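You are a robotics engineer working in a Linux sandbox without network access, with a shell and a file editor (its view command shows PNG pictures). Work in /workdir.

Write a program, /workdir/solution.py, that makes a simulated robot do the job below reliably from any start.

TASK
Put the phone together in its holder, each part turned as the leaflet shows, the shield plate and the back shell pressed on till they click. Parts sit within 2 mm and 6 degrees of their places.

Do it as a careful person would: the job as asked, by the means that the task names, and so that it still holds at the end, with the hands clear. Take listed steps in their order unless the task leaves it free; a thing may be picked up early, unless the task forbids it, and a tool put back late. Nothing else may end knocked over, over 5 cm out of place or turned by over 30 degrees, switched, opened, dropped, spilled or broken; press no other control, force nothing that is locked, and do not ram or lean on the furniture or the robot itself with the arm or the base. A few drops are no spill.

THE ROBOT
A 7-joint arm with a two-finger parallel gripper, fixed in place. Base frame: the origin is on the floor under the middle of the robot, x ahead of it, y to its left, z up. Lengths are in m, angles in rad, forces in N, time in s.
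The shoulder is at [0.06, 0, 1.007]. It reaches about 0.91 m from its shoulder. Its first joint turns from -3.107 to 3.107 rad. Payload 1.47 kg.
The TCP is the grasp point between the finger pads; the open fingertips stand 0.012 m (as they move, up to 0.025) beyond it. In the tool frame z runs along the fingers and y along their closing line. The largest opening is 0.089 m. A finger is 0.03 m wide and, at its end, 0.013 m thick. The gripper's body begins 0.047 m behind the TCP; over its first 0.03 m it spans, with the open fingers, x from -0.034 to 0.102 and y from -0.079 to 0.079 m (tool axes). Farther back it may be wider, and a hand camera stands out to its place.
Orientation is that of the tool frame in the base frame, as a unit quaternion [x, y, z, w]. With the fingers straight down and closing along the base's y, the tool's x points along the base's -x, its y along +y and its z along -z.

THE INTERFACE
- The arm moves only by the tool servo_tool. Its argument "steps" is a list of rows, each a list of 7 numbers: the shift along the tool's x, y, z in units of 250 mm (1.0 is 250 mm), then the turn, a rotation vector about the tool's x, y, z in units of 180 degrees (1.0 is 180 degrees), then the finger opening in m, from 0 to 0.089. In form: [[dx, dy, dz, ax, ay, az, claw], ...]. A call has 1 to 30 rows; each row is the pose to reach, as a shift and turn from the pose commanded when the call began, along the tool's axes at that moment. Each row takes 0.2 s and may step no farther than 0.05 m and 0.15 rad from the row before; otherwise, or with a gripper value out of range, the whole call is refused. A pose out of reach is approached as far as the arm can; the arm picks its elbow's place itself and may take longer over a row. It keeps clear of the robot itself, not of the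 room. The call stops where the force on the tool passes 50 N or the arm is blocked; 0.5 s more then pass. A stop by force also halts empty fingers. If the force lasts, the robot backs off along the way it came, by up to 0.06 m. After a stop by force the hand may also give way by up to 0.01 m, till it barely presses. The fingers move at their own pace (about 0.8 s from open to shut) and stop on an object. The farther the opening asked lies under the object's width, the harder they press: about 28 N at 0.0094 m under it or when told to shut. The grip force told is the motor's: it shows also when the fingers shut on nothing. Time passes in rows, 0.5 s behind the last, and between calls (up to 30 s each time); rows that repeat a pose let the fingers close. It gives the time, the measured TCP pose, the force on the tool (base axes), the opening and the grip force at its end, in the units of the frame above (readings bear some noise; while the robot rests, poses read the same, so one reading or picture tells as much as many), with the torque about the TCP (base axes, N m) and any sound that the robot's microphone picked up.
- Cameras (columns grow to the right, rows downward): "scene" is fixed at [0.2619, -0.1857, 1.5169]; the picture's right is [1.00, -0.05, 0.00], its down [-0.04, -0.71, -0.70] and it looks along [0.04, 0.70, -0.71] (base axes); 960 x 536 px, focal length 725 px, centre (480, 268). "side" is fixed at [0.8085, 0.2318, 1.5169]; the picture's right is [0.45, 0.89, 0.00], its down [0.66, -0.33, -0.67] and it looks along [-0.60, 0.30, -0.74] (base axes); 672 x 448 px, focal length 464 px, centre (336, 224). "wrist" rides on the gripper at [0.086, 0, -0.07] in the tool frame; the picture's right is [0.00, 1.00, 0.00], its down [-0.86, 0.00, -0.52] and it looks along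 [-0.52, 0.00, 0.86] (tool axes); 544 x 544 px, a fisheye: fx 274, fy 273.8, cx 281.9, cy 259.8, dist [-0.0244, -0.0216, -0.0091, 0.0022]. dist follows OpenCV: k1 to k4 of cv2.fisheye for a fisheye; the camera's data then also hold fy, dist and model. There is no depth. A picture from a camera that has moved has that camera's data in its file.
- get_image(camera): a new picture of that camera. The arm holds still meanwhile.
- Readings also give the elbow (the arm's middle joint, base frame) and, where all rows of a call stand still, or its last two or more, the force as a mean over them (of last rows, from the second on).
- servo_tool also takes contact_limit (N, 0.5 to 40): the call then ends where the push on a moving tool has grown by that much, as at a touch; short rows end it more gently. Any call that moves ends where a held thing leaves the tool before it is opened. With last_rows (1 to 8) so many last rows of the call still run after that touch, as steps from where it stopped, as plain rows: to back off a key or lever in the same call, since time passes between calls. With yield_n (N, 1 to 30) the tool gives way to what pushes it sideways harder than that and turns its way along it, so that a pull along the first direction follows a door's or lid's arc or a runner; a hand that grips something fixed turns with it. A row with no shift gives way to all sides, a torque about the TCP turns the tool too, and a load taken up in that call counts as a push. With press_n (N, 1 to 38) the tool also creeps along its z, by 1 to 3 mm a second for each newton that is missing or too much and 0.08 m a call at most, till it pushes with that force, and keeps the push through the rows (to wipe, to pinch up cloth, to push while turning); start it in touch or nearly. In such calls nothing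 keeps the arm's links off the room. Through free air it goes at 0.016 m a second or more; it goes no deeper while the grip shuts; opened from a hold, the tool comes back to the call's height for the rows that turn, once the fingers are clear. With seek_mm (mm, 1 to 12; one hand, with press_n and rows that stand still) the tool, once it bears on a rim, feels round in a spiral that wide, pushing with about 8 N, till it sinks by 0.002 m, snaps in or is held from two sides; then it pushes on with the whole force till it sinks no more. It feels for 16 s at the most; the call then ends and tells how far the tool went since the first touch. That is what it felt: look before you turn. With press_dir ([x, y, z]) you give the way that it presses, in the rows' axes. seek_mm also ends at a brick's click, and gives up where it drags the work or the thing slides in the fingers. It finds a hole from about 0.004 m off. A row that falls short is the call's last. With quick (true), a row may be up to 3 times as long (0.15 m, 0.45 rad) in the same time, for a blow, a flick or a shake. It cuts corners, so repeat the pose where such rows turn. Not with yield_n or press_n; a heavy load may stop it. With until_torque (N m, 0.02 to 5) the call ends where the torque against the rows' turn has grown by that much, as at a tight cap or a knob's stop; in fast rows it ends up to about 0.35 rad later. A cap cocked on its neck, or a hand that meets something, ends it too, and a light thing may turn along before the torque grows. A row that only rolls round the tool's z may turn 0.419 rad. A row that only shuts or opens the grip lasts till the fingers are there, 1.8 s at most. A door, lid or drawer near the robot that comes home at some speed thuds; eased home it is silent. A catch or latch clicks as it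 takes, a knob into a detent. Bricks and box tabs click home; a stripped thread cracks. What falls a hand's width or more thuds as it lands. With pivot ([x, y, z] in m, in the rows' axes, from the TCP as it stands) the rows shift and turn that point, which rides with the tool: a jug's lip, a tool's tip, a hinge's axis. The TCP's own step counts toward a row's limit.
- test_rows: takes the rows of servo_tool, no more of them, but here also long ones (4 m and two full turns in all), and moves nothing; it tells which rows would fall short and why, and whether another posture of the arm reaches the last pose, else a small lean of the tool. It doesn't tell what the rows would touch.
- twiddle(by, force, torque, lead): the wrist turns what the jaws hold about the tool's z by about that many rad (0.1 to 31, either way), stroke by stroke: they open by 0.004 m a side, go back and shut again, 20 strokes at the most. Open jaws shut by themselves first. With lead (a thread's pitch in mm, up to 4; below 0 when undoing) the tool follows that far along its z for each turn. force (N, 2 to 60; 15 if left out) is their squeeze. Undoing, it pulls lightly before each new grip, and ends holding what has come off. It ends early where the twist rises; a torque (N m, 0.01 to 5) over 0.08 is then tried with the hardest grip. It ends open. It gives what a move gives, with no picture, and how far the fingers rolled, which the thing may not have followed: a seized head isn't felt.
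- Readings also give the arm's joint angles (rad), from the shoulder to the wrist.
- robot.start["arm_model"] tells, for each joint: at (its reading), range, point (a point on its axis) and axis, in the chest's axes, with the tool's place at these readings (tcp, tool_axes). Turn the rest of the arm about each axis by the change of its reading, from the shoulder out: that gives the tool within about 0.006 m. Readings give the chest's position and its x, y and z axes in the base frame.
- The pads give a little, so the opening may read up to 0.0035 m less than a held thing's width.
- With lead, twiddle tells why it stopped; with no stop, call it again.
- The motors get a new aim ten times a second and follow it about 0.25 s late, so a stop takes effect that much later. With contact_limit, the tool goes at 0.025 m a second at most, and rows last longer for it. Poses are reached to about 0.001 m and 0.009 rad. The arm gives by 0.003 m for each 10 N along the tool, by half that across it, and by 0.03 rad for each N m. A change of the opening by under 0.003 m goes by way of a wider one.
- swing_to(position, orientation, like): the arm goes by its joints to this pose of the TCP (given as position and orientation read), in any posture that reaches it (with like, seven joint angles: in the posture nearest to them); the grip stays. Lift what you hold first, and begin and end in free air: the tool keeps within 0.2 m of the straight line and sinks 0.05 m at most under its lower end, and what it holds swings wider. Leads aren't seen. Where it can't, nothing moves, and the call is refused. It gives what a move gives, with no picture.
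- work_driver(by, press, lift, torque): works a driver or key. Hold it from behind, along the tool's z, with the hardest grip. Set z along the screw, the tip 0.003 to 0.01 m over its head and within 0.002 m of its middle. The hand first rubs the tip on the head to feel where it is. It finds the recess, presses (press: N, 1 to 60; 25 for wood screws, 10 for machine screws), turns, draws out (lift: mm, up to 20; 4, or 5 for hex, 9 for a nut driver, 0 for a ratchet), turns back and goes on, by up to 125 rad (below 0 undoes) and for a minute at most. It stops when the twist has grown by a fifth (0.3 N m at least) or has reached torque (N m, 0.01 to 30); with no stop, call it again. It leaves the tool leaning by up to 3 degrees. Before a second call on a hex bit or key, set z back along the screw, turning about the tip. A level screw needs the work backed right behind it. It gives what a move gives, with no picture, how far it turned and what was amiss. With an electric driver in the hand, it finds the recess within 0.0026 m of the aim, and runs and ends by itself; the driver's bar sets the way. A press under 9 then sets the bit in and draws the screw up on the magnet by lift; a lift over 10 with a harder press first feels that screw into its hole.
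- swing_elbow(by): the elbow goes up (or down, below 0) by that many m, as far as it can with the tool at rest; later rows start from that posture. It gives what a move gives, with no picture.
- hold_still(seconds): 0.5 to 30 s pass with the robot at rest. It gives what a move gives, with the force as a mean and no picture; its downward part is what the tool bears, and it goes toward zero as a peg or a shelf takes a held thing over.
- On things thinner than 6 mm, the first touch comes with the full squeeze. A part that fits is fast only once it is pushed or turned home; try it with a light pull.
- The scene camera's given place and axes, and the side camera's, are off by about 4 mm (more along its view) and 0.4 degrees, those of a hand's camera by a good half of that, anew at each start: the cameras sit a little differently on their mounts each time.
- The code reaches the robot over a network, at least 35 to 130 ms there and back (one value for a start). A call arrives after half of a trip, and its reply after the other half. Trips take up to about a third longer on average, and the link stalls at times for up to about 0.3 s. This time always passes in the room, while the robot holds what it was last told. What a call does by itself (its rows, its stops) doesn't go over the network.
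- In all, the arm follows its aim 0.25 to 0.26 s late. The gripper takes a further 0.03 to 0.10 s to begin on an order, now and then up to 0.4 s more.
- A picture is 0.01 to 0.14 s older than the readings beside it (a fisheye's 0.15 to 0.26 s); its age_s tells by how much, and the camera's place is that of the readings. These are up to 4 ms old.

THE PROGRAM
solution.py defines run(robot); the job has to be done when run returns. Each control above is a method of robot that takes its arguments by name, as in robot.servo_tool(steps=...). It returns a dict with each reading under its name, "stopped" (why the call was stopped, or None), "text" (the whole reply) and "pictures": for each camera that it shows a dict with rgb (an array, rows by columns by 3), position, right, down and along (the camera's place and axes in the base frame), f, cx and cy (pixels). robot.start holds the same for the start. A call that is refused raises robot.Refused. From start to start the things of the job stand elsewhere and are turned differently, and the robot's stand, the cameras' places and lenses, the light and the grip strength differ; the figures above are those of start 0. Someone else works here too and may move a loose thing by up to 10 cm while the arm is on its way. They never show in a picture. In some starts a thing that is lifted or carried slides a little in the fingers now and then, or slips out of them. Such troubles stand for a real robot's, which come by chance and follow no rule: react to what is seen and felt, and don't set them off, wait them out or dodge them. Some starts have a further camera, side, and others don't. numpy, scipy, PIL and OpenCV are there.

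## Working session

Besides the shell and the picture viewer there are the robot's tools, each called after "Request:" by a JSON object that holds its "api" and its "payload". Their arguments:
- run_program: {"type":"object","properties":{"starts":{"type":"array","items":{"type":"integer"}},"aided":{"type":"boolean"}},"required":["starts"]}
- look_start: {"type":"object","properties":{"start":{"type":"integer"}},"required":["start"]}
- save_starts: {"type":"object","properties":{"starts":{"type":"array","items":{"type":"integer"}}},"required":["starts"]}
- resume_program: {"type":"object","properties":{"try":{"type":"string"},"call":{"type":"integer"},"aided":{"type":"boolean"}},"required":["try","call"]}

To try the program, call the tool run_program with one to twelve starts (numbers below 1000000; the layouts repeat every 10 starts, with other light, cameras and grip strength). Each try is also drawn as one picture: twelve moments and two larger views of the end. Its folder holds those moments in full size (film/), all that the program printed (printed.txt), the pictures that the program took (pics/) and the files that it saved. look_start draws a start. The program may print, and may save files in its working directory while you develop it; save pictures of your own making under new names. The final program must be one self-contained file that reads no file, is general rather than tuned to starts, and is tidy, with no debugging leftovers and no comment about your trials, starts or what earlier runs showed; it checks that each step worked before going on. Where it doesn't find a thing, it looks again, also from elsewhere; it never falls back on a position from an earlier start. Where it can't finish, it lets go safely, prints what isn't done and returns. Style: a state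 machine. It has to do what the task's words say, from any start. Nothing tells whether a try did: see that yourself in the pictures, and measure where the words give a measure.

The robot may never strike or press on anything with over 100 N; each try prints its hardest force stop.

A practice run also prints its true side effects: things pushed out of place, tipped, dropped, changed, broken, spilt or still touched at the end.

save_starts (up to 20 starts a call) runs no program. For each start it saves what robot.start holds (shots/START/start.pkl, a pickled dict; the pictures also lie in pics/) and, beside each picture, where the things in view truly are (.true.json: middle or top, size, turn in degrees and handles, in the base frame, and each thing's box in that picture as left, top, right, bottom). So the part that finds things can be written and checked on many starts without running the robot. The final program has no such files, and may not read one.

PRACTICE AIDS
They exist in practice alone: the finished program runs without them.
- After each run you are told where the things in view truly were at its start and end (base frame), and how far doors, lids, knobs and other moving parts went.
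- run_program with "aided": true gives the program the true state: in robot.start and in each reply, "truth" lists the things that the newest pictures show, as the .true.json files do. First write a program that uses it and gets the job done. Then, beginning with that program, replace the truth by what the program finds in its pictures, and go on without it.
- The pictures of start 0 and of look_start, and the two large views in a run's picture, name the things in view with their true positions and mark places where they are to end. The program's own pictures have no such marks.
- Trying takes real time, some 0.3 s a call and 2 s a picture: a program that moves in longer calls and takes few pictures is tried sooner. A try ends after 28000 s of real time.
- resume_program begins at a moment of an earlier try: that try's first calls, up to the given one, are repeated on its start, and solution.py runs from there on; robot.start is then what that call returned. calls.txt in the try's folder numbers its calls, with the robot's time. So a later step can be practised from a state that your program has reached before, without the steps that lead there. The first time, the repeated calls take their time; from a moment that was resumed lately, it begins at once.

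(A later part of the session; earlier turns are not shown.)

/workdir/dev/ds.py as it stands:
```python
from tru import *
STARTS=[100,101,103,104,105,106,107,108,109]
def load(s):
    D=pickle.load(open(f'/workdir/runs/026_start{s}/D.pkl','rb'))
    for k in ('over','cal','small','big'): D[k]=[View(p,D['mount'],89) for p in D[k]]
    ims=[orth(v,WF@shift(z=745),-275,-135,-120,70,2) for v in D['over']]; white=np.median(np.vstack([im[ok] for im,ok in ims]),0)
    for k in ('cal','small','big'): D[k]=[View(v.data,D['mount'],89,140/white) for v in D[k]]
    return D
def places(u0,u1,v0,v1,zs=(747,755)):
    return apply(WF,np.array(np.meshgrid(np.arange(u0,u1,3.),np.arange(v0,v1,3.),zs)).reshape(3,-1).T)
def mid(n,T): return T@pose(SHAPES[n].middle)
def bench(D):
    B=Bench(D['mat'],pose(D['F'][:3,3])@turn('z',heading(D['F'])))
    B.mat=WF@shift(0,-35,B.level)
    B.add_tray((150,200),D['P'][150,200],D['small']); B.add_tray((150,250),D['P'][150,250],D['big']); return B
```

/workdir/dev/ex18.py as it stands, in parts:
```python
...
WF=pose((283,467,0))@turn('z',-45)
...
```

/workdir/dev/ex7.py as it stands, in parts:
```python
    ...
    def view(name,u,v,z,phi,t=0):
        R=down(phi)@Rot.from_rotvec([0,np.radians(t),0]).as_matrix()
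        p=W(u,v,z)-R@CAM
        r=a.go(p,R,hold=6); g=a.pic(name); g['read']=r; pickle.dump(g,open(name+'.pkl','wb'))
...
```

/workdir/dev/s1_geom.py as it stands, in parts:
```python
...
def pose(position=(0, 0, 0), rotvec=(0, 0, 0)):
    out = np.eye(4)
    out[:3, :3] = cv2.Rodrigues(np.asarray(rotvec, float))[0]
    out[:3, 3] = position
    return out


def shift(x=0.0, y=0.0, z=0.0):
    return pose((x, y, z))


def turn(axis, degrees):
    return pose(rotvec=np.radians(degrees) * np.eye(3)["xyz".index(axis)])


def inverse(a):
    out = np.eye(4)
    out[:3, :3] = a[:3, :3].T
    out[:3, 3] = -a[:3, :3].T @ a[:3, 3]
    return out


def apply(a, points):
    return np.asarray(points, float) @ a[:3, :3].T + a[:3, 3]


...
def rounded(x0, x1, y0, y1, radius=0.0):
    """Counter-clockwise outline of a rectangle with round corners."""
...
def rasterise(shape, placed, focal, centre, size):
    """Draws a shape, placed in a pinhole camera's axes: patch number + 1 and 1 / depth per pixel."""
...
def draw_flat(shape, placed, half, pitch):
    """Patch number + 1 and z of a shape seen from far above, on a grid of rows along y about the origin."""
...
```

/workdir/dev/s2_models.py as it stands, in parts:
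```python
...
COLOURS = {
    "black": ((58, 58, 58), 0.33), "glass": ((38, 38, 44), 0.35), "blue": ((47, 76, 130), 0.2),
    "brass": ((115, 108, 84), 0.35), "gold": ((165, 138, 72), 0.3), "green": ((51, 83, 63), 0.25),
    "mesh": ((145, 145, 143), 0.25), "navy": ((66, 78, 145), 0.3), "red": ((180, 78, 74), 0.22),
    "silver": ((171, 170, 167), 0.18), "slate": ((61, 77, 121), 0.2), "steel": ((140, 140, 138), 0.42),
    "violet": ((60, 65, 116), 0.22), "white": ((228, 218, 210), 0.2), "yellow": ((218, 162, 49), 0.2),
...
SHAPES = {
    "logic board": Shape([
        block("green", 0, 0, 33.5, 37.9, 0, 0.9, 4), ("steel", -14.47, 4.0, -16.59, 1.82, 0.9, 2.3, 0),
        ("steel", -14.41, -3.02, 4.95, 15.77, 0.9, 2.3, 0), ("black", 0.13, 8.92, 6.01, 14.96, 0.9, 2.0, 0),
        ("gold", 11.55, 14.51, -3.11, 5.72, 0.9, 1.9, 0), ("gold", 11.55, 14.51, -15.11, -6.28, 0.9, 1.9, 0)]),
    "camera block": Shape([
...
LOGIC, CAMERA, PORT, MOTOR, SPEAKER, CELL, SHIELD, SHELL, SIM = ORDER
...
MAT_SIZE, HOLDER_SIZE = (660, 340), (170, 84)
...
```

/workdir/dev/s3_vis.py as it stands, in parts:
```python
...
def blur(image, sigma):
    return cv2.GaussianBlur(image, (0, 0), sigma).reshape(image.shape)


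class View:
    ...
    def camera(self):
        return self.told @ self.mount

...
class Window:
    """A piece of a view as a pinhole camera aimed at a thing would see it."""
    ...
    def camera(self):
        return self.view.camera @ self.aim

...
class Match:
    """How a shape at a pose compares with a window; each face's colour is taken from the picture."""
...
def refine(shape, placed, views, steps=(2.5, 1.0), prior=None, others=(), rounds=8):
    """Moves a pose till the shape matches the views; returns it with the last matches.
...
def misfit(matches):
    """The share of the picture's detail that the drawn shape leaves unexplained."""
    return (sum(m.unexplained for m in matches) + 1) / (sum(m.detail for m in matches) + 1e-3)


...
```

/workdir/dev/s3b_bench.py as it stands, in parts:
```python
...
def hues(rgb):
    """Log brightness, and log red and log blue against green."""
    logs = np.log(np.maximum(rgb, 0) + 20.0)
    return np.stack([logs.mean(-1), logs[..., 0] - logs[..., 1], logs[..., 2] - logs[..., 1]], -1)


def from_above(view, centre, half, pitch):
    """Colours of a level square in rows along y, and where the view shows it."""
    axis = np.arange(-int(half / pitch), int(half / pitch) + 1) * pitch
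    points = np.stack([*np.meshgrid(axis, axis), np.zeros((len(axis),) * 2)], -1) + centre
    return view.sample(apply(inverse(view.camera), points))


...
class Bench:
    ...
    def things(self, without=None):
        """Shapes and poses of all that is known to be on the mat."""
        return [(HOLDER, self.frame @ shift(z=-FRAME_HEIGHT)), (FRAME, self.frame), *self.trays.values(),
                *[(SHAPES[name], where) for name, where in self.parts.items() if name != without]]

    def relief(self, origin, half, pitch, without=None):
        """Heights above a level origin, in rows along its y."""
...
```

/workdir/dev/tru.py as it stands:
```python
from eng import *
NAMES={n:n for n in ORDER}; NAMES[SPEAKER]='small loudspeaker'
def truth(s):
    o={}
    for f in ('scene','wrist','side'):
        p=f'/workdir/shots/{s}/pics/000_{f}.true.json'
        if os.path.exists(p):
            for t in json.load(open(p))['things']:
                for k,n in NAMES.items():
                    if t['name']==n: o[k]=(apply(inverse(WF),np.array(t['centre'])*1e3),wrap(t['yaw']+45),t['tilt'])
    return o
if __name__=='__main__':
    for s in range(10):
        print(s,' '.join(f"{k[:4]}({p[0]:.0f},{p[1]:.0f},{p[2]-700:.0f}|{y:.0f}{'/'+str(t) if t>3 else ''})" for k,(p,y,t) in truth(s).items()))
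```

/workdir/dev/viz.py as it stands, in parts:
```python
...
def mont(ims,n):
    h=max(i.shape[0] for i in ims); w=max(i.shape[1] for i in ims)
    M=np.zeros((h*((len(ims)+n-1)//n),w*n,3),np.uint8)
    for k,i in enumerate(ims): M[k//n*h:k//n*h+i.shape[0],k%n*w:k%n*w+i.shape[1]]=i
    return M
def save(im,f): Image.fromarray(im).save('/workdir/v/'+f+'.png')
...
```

View /workdir/v/a.png

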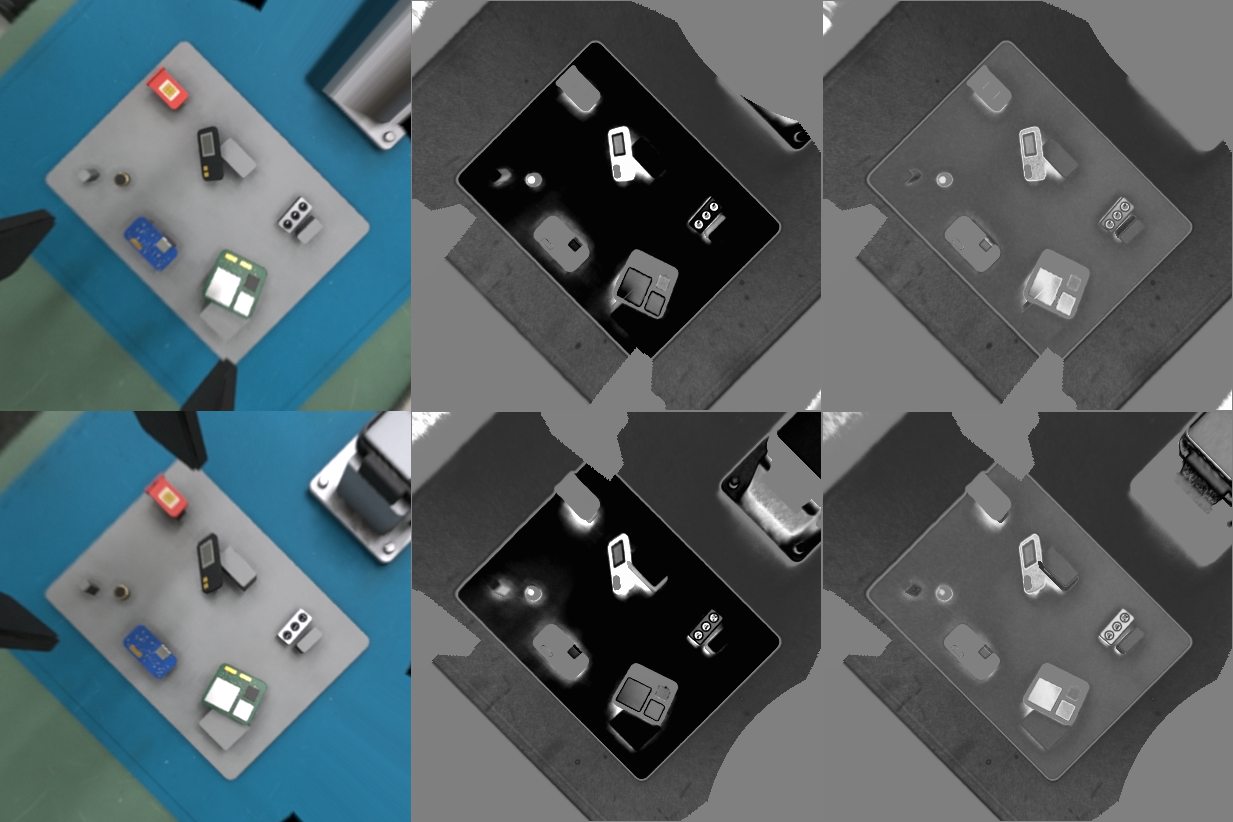

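```bash
cd /workdir/dev && cat > s3c_parts.py <<'E'
# ---------------------------------------------------------------------------- finding parts

UPRIGHT = [np.eye(4)] * 4 + [turn(axis, a) for axis in "xy" for a in (-30, 30)]
OVERTURNED = [turn(axis, a) for axis in "xy" for a in (-80, 80)] + [turn("x", 180)] * 2


def usual_hues(material):
    return hues(np.array(COLOURS[material][0], float))


def likelihood(colours, material):
    """How densely a material gives these colours, with a floor for glare and the unforeseen."""
    middle = usual_hues(material)
    spread = np.array([COLOURS[material][1], *[0.04 + 0.17 * np.hypot(*middle[1:])] * 2])
    distance = (((colours - middle) / spread).astype(np.float32) ** 2).sum(-1)
    return np.exp(-0.5 * distance) / np.float32(15.75 * spread.prod()) + 2.0


def material_of(patch):
    material, side = patch
    if material == "tray" and side != "top":
        return "shade"
    return material if material in COLOURS else "floor" if "floor" in material else "black"


@functools.cache
def skin(shape):
    """Points spread over a shape's outside, about its middle: their places, normals and materials."""
    pitch = np.sqrt(shape.size[0] * shape.size[1]) / 13
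    points, normals, materials = [], [], []
    for side in [turn("x", a) for a in (0, 90, 180, 270)] + [turn("y", a) for a in (90, 270)]:
        patch, height = draw_flat(shape, side @ pose(-shape.middle), shape.size.max() / 2 + pitch, pitch)
        row, column = np.nonzero(patch)
        flat = (np.column_stack([column, row]) - len(patch) // 2) * pitch
        points.extend(apply(inverse(side), np.column_stack([flat, height[row, column]])))
        normals.extend([side[2, :3]] * len(row))
        materials.extend(shape.patches[k - 1][0] for k in patch[row, column])
    return np.array(points, np.float32), np.array(normals, np.float32), np.array(materials)


class Overlook:
    """A level square of a view, with the odds that each pixel shows a material and not the known scene."""

    def __init__(self, view, bench, name, centre, half, pitch):
        self.eye = view.camera[:3, 3]
        self.focal = (self.eye[2] - centre[2]) / pitch
        self.centre = (self.eye - centre)[:2] / pitch + int(half / pitch)
        rgb, clear = from_above(view, centre, half, pitch)
        colours, names = hues(rgb), list(COLOURS)
        known, self.near = np.full(clear.shape, -1), np.zeros(clear.shape, np.float32)
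        corners = apply(bench.mat, np.pad(rounded(-0.5, 0.5, -0.5, 0.5) * MAT_SIZE, ((0, 0), (0, 1))))
        outline = np.round((corners - centre)[:, :2] / pitch + int(half / pitch)).astype(np.int32)
        known[cv2.fillConvexPoly(np.zeros(clear.shape, np.uint8), outline, 1) > 0] = names.index("mat")
        for shape, where in bench.things(name):
            seen = np.diag([1.0, 1.0, -1.0, 1.0]) @ pose(-self.eye) @ where
            patch, near = rasterise(shape, seen, self.focal, self.centre, clear.shape)
            numbers = np.array([0] + [names.index(material_of(p)) for p in shape.patches])
            known, self.near = np.where(near > self.near, numbers[patch], known), np.maximum(near, self.near)
        clear &= known >= 0
        usual = np.full(clear.shape, 2.0, np.float32)
        for number in np.unique(known[clear]):
            there = cv2.dilate((known == number).astype(np.uint8), np.ones((3, 3), np.uint8)) > 0
            usual[there] = np.maximum(usual[there], likelihood(colours[there], names[number]))

        _, normals, materials = skin(SHAPES[name])
        average = (np.mean([usual_hues(m) for m in materials[normals[:, 2] > 0.5]], 0) + usual_hues("tray")) / 2
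        mask = clear.astype(np.float32)[..., None]
        wide = 0.25 * np.sqrt(SHAPES[name].size[:2].prod()) / pitch
        contrast = colours - blur(colours * mask, wide) / (blur(mask, wide) + 1e-3)
        strange = np.clip(12 / np.sqrt(usual), 1.0, 6.0)
        self.odds = np.array([clear * (np.clip(np.log(likelihood(colours, m) / usual), -2.5, 1.5)
                                       + np.clip(2.5 * strange * (contrast @ (usual_hues(m) - average)), -3, 3))
                              for m in np.unique(materials)], np.float32)
        self.odds[:, [0, -1]] = self.odds[:, :, [0, -1]] = 0

    def cells(self, offsets):
        """Row and column of points that are given from the eye, and whether nothing known hides them."""
        depth = np.maximum(-offsets[..., 2:], 5.0)
        cells = np.clip(self.focal * offsets[..., :2] / depth + self.centre + 0.5, 0, len(self.near) - 1).astype(int)
        row, column = cells[..., 1], cells[..., 0]
        return row, column, (depth[..., 0] - 1.0) * self.near[row, column] < 1


class Search:
    """Makes guesses at a part's pose from its colours, leaving out what known things account for."""

    def __init__(self, bench, name, views, centre, half):
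        self.shape = SHAPES[name]
        self.points, self.normals, materials = skin(self.shape)
        self.material = np.unique(materials, return_inverse=True)[1]
        centre = np.array([*centre[:2], bench.level + 8])
        room, pitch = half + self.shape.size.max() / 2 + 25, 0.55 + self.shape.size.max() / 150
        self.overlooks = [Overlook(view, bench, name, centre, room, pitch) for view in views]
        ground = bench.relief(pose(centre), half, 2.0, name)
        axis = (np.arange(len(ground)) - len(ground) // 2) * 2.0
        self.places = np.stack([*np.meshgrid(axis, axis), ground + self.shape.size[2]], -1).reshape(-1, 3) + centre
        self.spread = 0.22 * np.sqrt(self.shape.size[:2].prod()) / pitch
        self.level = bench.level

    def score(self, turns, middles):
        """Mean odds over the part's face and the views, for each of these attitudes and places."""
        total = np.zeros(len(turns))
        turned = self.points @ turns.transpose(0, 2, 1).astype(np.float32)
        for overlook in self.overlooks:
            offsets = (middles - overlook.eye).astype(np.float32)
            toward = -np.einsum("nij,ni->nj", turns, offsets) / np.linalg.norm(offsets, axis=1, keepdims=True)
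            facing = toward @ self.normals.T
            which, point = np.nonzero(facing > 0.05)
            row, column, free = overlook.cells(turned[which, point] + offsets[which])
            odds = np.where(free, overlook.odds[self.material[point], row, column], -0.3)
            total += np.bincount(which, odds * facing[which, point], len(turns))
        return total / (len(self.overlooks) * (self.normals[:, 2] > 0.5).sum())

    def support(self, placed):
        return self.score(placed[None, :3, :3], apply(placed, self.shape.middle)[None])[0]

    def seeds(self, count):
        """Places, apart from each other, that have all of the part's colours round them."""
        shares = np.sqrt(np.bincount(self.material, self.normals[:, 2] + 1.2))
        votes = 0
        for overlook in self.overlooks:
            cells = overlook.cells(self.places - overlook.eye)[:2]
            for share, odds in zip(shares, overlook.odds):
                votes = votes + share * np.sqrt(blur(np.maximum(odds - 1, 0), self.spread)[cells] + 1e-6)
        chosen = []
        for _ in range(count):
            chosen.append(self.places[np.argmax(votes)])
            votes[np.linalg.norm((self.places - chosen[-1])[:, :2], axis=1) < 0.5 * self.shape.size.max() + 6] = -1
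        return chosen

    def guesses(self, seed, attitudes):
        """Lets many guesses wander uphill from a seed, dropping the worse; returns a few unlike ones."""
        dice = np.random.default_rng(0)
        turns = np.array([(turn("z", yaw + 5 * k) @ attitude)[:3, :3]
                          for k, attitude in enumerate(attitudes) for yaw in range(0, 360, 20)])
        middles, scores = np.tile(seed, (len(turns), 1)), np.full(len(turns), -np.inf)
        size = 1.2 + self.shape.size.max() / 14
        for keep, tries, stride in ((70, 8, 1), (36, 10, 0.7), (20, 16, 0.5), (12, 24, 0.35), (10, 30, 0.2)):
            count = len(turns) * tries
            wobble = Rotation.from_rotvec(dice.normal(0, 0.16 * stride, (count, 3))).as_matrix()
            new_turns = wobble @ np.repeat(turns, tries, 0)
            new_middles = np.repeat(middles, tries, 0) + dice.normal(0, stride, (count, 3)) * [size, size, 3]
            lowest = self.level + 0.4 * np.abs(new_turns[:, 2]) @ self.shape.size
            new_middles[:, 2] = np.maximum(new_middles[:, 2], lowest)
            new_scores = self.score(new_turns, new_middles)
            best = new_scores.reshape(-1, tries).argmax(1) + tries * np.arange(len(turns))
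            better = new_scores[best] > scores
            for old, new in ((turns, new_turns), (middles, new_middles), (scores, new_scores)):
                old[better] = new[best[better]]
            order = np.argsort(-scores)[:keep]
            turns, middles, scores = turns[order], middles[order], scores[order]
        unlike = [k for k in range(len(turns)) if all(np.trace(turns[j].T @ turns[k]) < 2.7 for j in range(k))]
        return [(scores[k], pose(middles[k], Rotation.from_matrix(turns[k]).as_rotvec()) @ pose(-self.shape.middle))
                for k in unlike[:3]]


E
export OMP_NUM_THREADS=1 OPENBLAS_NUM_THREADS=1; cat > t11.py <<'E'
from ds import *
for s in map(int,sys.argv[1:]):
    D=load(s); T=truth(s%10); t=time.time(); B=bench(D); print(s)
    for n in (LOGIC,PORT,SIM,SPEAKER,MOTOR,CAMERA,SHELL,CELL,SHIELD):
        big=n in (CELL,SHIELD,SHELL); V=D['big' if big else 'small']; sh=SHAPES[n]; t=time.time()
        S=Search(B,n,V,B.trays[(150,250) if big else (150,200)][1][:3,3],130); sd=S.seeds(3)
        G=sorted([(sc,k,a is UPRIGHT,g) for k,x in enumerate(sd) for a in (UPRIGHT,OVERTURNED) for sc,g in S.guesses(x,a)],key=lambda g:-g[0]); t2=time.time()
        R=[refine(sh,g[3],V,(3,1.5) if big else (2,1)) for g in G[:4]]; k=int(np.argmin([misfit(r[1]) for r in R])); P,ms=R[k]; B.parts[n]=P
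        p,y,tl=T.get(n,(np.zeros(3),0,0)); e=np.linalg.norm(apply(inverse(WF),mid(n,P)[:3,3])-p)
        print(f' {n[:4]} e{e:.1f} {y:.0f}/{tl}',wp(mid(n,P)),f'k{k} s{G[k][1]} sup {S.support(P):.2f} q',' '.join(f'{misfit(r[1]):.2f}({g[0]:.1f}{"u" if g[2] else "o"})' for r,g in zip(R,G)),f't {t2-t:.1f} {time.time()-t2:.1f}')
E
python t11.py 100 101 > o1.txt & python t11.py 103 104 > o2.txt; wait; cat o1.txt o2.txt
```

```text
100
 logi e0.5 -4/25 (-234.3,36.3,53.4|-4/25) k0 s0 sup 1.93 q 0.26(1.9u) 0.26(1.3u) 0.26(1.0o) 0.26(1.0u) t 5.4 2.2
 port e0.4 11/0 (-244.8,-33.6,55.1|11/0) k2 s1 sup 2.56 q 0.47(2.7u) 0.77(2.1o) 0.46(2.0u) 0.84(1.8u) t 5.0 2.7
 sim  e0.6 2/2 (-182.7,-110.6,46.0|2/1) k3 s1 sup 3.39 q 0.27(3.3u) 0.44(2.8u) 0.44(2.4u) 0.27(2.2u) t 4.9 1.2
 loud e0.7 -21/36 (-176.8,-19.2,51.6|-21/36) k0 s0 sup 2.60 q 0.18(2.5u) 0.18(2.4u) 0.56(2.4o) 0.55(2.4o) t 4.5 2.5
 coin e0.7 24/0 (-197.6,-70.3,46.5|-107/8) k2 s0 sup 2.44 q 0.38(2.5u) 0.39(2.5u) 0.38(2.5u) 0.39(2.1o) t 7.0 1.4
 came e0.4 -1/90 (-162.8,26.8,50.6|-0/91) k0 s0 sup 0.79 q 0.31(0.9o) 0.31(0.8o) 0.69(0.6o) 0.71(0.6u) t 6.7 1.5
 back e1.0 0/0 (204.9,61.7,55.3|-0/2) k0 s1 sup 1.63 q 0.63(1.6u) 0.79(1.4o) 0.81(1.4u) 0.79(1.3o) t 4.1 3.5
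 pouc e0.5 0/0 (204.8,-122.3,56.0|0/0) k1 s1 sup 1.91 q 0.47(1.9u) 0.47(1.9u) 0.89(1.2o) 0.89(1.1o) t 3.8 1.9
 shie e0.8 1/0 (205.6,-26.6,54.4|1/1) k0 s0 sup 1.01 q 0.39(0.9u) 1.10(0.2u) 1.13(0.2u) 1.12(0.2u) t 3.9 3.4
101
 logi e0.5 2/0 (-247.6,34.4,54.8|2/0) k0 s0 sup 1.89 q 0.21(2.1u) 0.21(1.2u) 0.93(1.0o) 0.88(1.0o) t 5.5 3.1
 port e0.7 0/0 (-249.9,-33.4,54.7|0/0) k0 s0 sup 2.40 q 0.40(2.5u) 0.78(2.1u) 0.73(1.9o) 0.73(1.8o) t 4.7 2.5
 sim  e1.2 8/39 (-154.3,-95.4,50.0|7/38) k3 s0 sup 1.97 q 0.40(1.8u) 0.22(1.7u) 0.39(1.6u) 0.22(1.4o) t 4.4 1.1
 loud e17.4 0/0 (-171.0,-31.3,38.8|-175/157) k1 s0 sup -0.16 q 1.04(1.2o) 0.99(1.2o) 1.09(1.1o) 1.15(0.9u) t 4.6 2.8
 coin e1.1 -24/0 (-208.2,-74.8,46.2|164/15) k0 s0 sup 2.12 q 0.36(2.4u) 0.37(2.4u) 0.36(2.4u) 0.49(2.0o) t 6.5 1.6
 came e1.1 2/0 (-205.3,-21.2,46.9|-178/2) k3 s1 sup 1.13 q 0.70(1.2u) 0.82(1.2u) 0.22(1.2u) 0.22(1.1u) t 6.2 1.6
 back e0.8 0/0 (204.5,61.6,55.2|-0/1) k0 s1 sup 1.57 q 0.62(1.5u) 0.82(1.4u) 0.79(1.4o) 0.79(1.4o) t 3.6 4.2
 pouc e0.7 1/0 (202.4,-126.1,55.4|1/0) k3 s2 sup 1.89 q 0.44(1.6u) 0.44(1.4u) 0.44(1.2u) 0.44(1.0u) t 3.8 1.5
 shie e1.1 -11/0 (210.0,-29.2,54.0|-11/1) k0 s0 sup 0.84 q 0.33(0.7u) 1.14(0.2u) 1.14(0.2u) 1.13(0.1u) t 3.7 4.0
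103
 logi e0.6 -19/21 (-228.6,28.9,51.4|-18/20) k0 s0 sup 1.89 q 0.23(2.0u) 0.23(1.3u) 0.95(0.8o) 1.11(0.7o) t 5.2 3.1
 port e0.7 0/0 (-250.3,-33.6,54.4|-0/0) k0 s0 sup 2.30 q 0.40(2.3u) 0.84(2.1u) 0.76(1.8o) 0.75(1.7o) t 4.7 2.1
 sim  e0.9 0/0 (-165.0,-101.0,54.1|0/1) k0 s0 sup 2.93 q 0.22(2.9u) 0.39(2.6u) 0.39(2.6u) 0.22(2.6u) t 5.0 1.4
 loud e0.6 38/34 (-177.0,-49.1,50.8|38/35) k0 s0 sup 2.17 q 0.17(2.1u) 0.62(1.8o) 0.62(1.8o) 1.00(1.6o) t 4.4 2.1
 coin e0.7 -1/0 (-237.0,-82.7,46.3|110/5) k2 s0 sup 2.12 q 0.33(2.3u) 0.33(2.3u) 0.32(2.2u) 0.33(1.7o) t 7.0 1.4
 came e1.2 -4/0 (-164.8,25.7,47.1|-4/4) k0 s0 sup 0.92 q 0.19(0.9u) 0.19(0.9u) 0.64(0.6u) 0.62(0.6u) t 6.6 1.3
 back e1.5 0/0 (204.6,61.9,54.6|-0/3) k0 s1 sup 1.55 q 0.69(1.5u) 0.84(1.4o) 0.87(1.4u) 0.84(1.3o) t 3.4 3.7
 pouc e0.9 -5/0 (209.4,-125.3,55.3|-5/1) k2 s2 sup 1.80 q 0.40(1.9u) 0.40(1.4u) 0.40(1.1u) 0.89(0.9o) t 4.3 2.0
 shie e1.2 0/0 (204.6,-32.1,54.0|0/1) k0 s0 sup 0.89 q 0.32(0.7u) 0.32(0.7u) 0.32(0.5u) 1.17(0.3u) t 3.9 3.8
104
 logi e0.8 0/0 (-249.9,40.2,55.0|0/0) k1 s2 sup 1.70 q 0.18(1.8u) 0.18(1.2u) 0.18(1.1u) 0.88(1.0o) t 5.5 2.2
 port e1.3 0/0 (-249.8,-32.8,54.8|-0/1) k0 s0 sup 2.36 q 0.38(2.3u) 0.84(2.0u) 0.74(1.8o) 0.74(1.7o) t 4.9 2.4
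 sim  e0.7 -4/2 (-212.5,-72.4,45.5|-4/1) k0 s0 sup 3.46 q 0.23(3.4u) 0.23(2.9u) 0.39(2.9u) 0.39(2.8u) t 5.0 1.3
 loud e0.8 -2/30 (-179.5,-19.8,50.2|-2/30) k2 s1 sup 2.49 q 0.17(2.5u) 0.55(2.1o) 0.17(2.1u) 0.55(2.0o) t 4.6 1.4
 coin e0.9 4/69 (-166.2,32.5,49.5|163/68) k0 s0 sup 1.83 q 0.34(1.9o) 0.35(1.9o) 0.36(1.9o) 0.34(1.8u) t 6.5 1.2
 came e1.1 -11/0 (-202.4,37.4,47.2|-11/2) k0 s1 sup 0.96 q 0.16(0.9u) 0.16(0.9u) 0.23(0.7o) 0.27(0.7o) t 6.6 1.2
 back e1.7 0/0 (205.2,62.2,54.8|-0/2) k2 s1 sup 1.58 q 0.66(1.6u) 0.83(1.4u) 0.65(1.4u) 0.80(1.4o) t 3.8 3.8
 pouc e1.1 -6/0 (210.2,-126.3,55.0|-6/0) k1 s1 sup 1.86 q 0.40(1.8u) 0.40(1.5u) 0.90(0.9o) 0.89(0.9o) t 3.8 1.7
 shie e1.4 -2/0 (195.1,-22.2,53.7|-2/0) k2 s1 sup 0.74 q 0.28(0.6u) 0.28(0.4u) 0.28(0.3u) 1.30(0.2u) t 3.9 2.9
```

```bash
cd /workdir/dev && export OMP_NUM_THREADS=1 OPENBLAS_NUM_THREADS=1; cat > t12.py <<'E'
from ds import *
D=load(101); B=bench(D); V=D['small']; c=B.stands[SPEAKER][:3,3]
S=Search(B,SPEAKER,V,c,20); print([apply(inverse(WF),x) for x in S.seeds(3)],S.support(B.stands[SPEAKER]))
ims=[]
for v,o in zip(V,S.overlooks):
    ims.append(u8(from_above(v,np.array([*c[:2],B.level+8]),20+19+25,.55+37.9/150)[0]))
    for k in range(4): ims.append(u8(np.dstack([128+30*o.odds[k]]*3)))
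save(mont(ims,5),'a')
E
python t12.py
```

```text
[array([-172.42,  -25.87,  746.87]), array([-169.59,  -51.33,  746.87]), array([-148.38,  -35.77,  746.87])] 1.016863280022713
```

View /workdir/v/a.png

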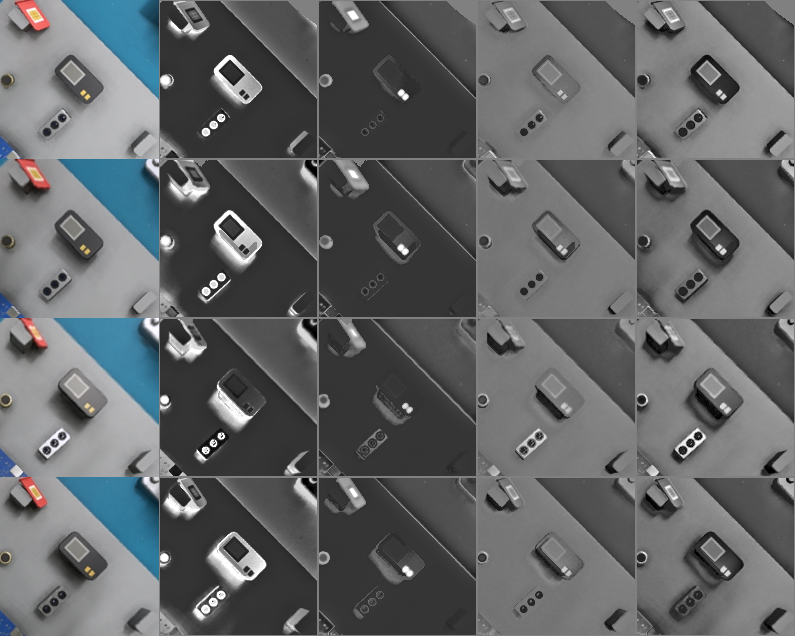

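```bash
cd /workdir/dev && export OMP_NUM_THREADS=1 OPENBLAS_NUM_THREADS=1; cat > t12.py <<'E'
from ds import *
ims=[]
for s in (101,104):
  D=load(s); B=bench(D); V=D['big']; sh=SHAPES[SHELL]; P=WF@shift(204.5,62,753.6)
  for v in V:
    w=Window(v,sh,P,4); m=Match(w,sh,P)
    ims.append(cv2.resize(np.vstack([u8(w.rgb),u8(m.drawn)]),None,fx=1.8,fy=1.8,interpolation=cv2.INTER_CUBIC))
save(mont(ims,3),'a')
E
python t12.py
```

```text
(no output)
```

View /workdir/v/a.png

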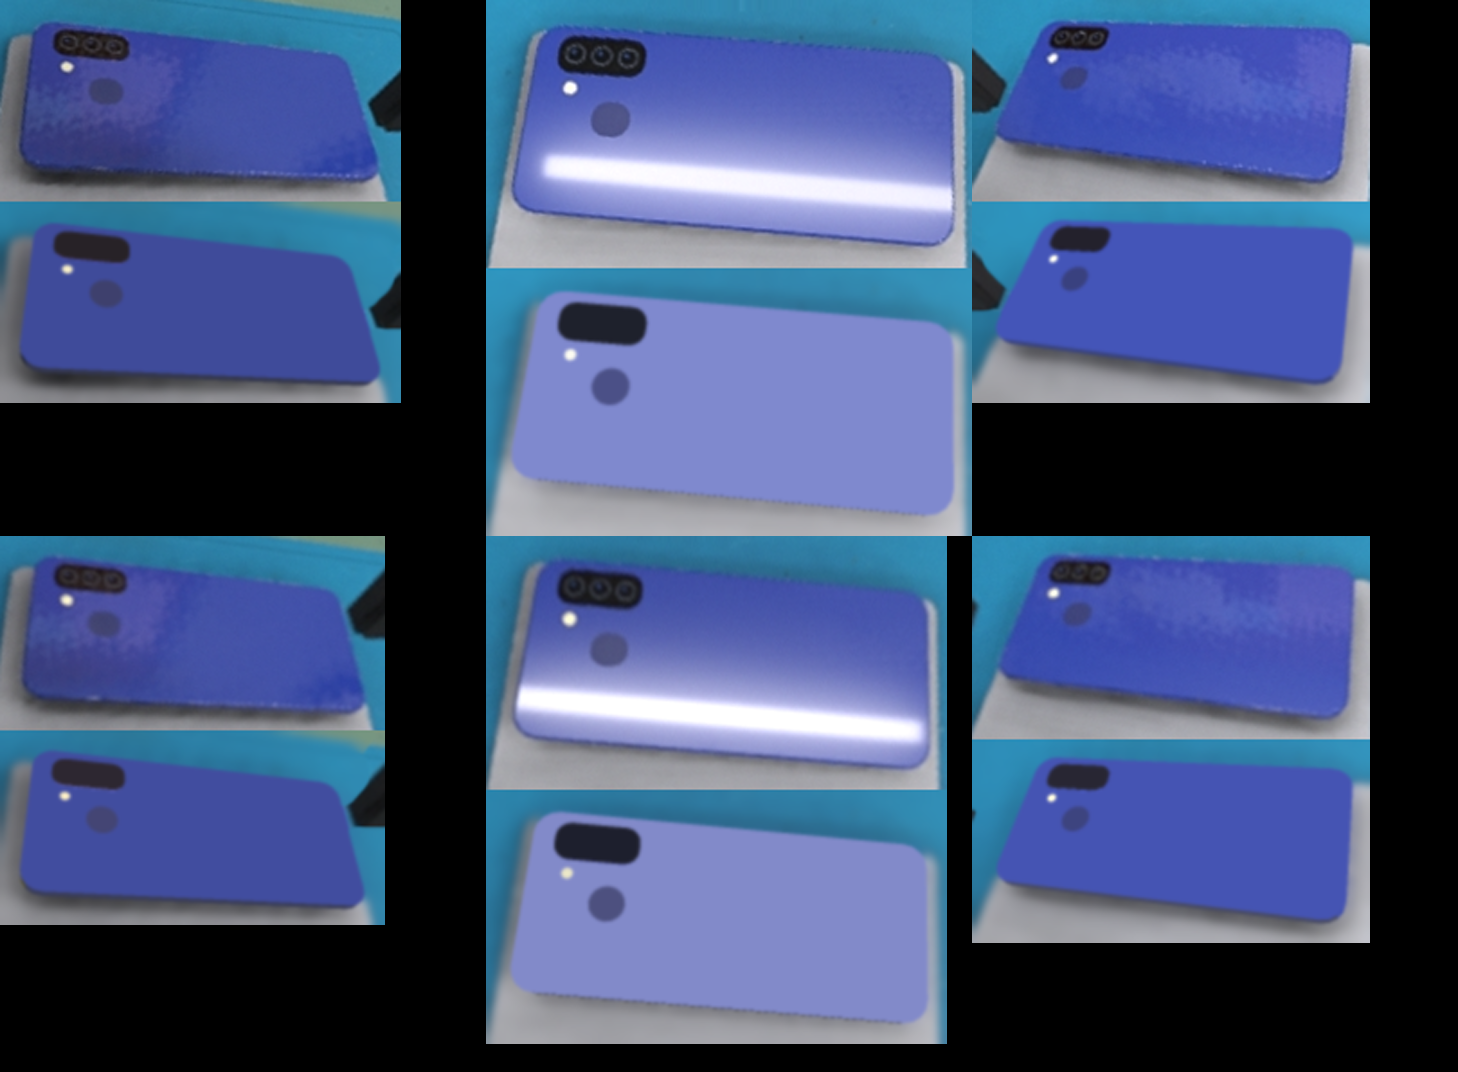

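```bash
cd /workdir; wc -l dev/s*.py; cat dev/build.sh
```

```text
  181 dev/s1_geom.py
  109 dev/s2_models.py
  211 dev/s3_vis.py
   99 dev/s3b_bench.py
  156 dev/s3c_parts.py
  130 dev/s4_arm.py
   10 dev/sheet.py
  896 total
#!/bin/bash
cd /workdir/dev; cat $(ls s1_geom.py s2_models.py s3_vis.py s3b_bench.py s3c_parts.py s4_arm.py s5_plan.py 2>/dev/null) "$@" > ../solution.py
```

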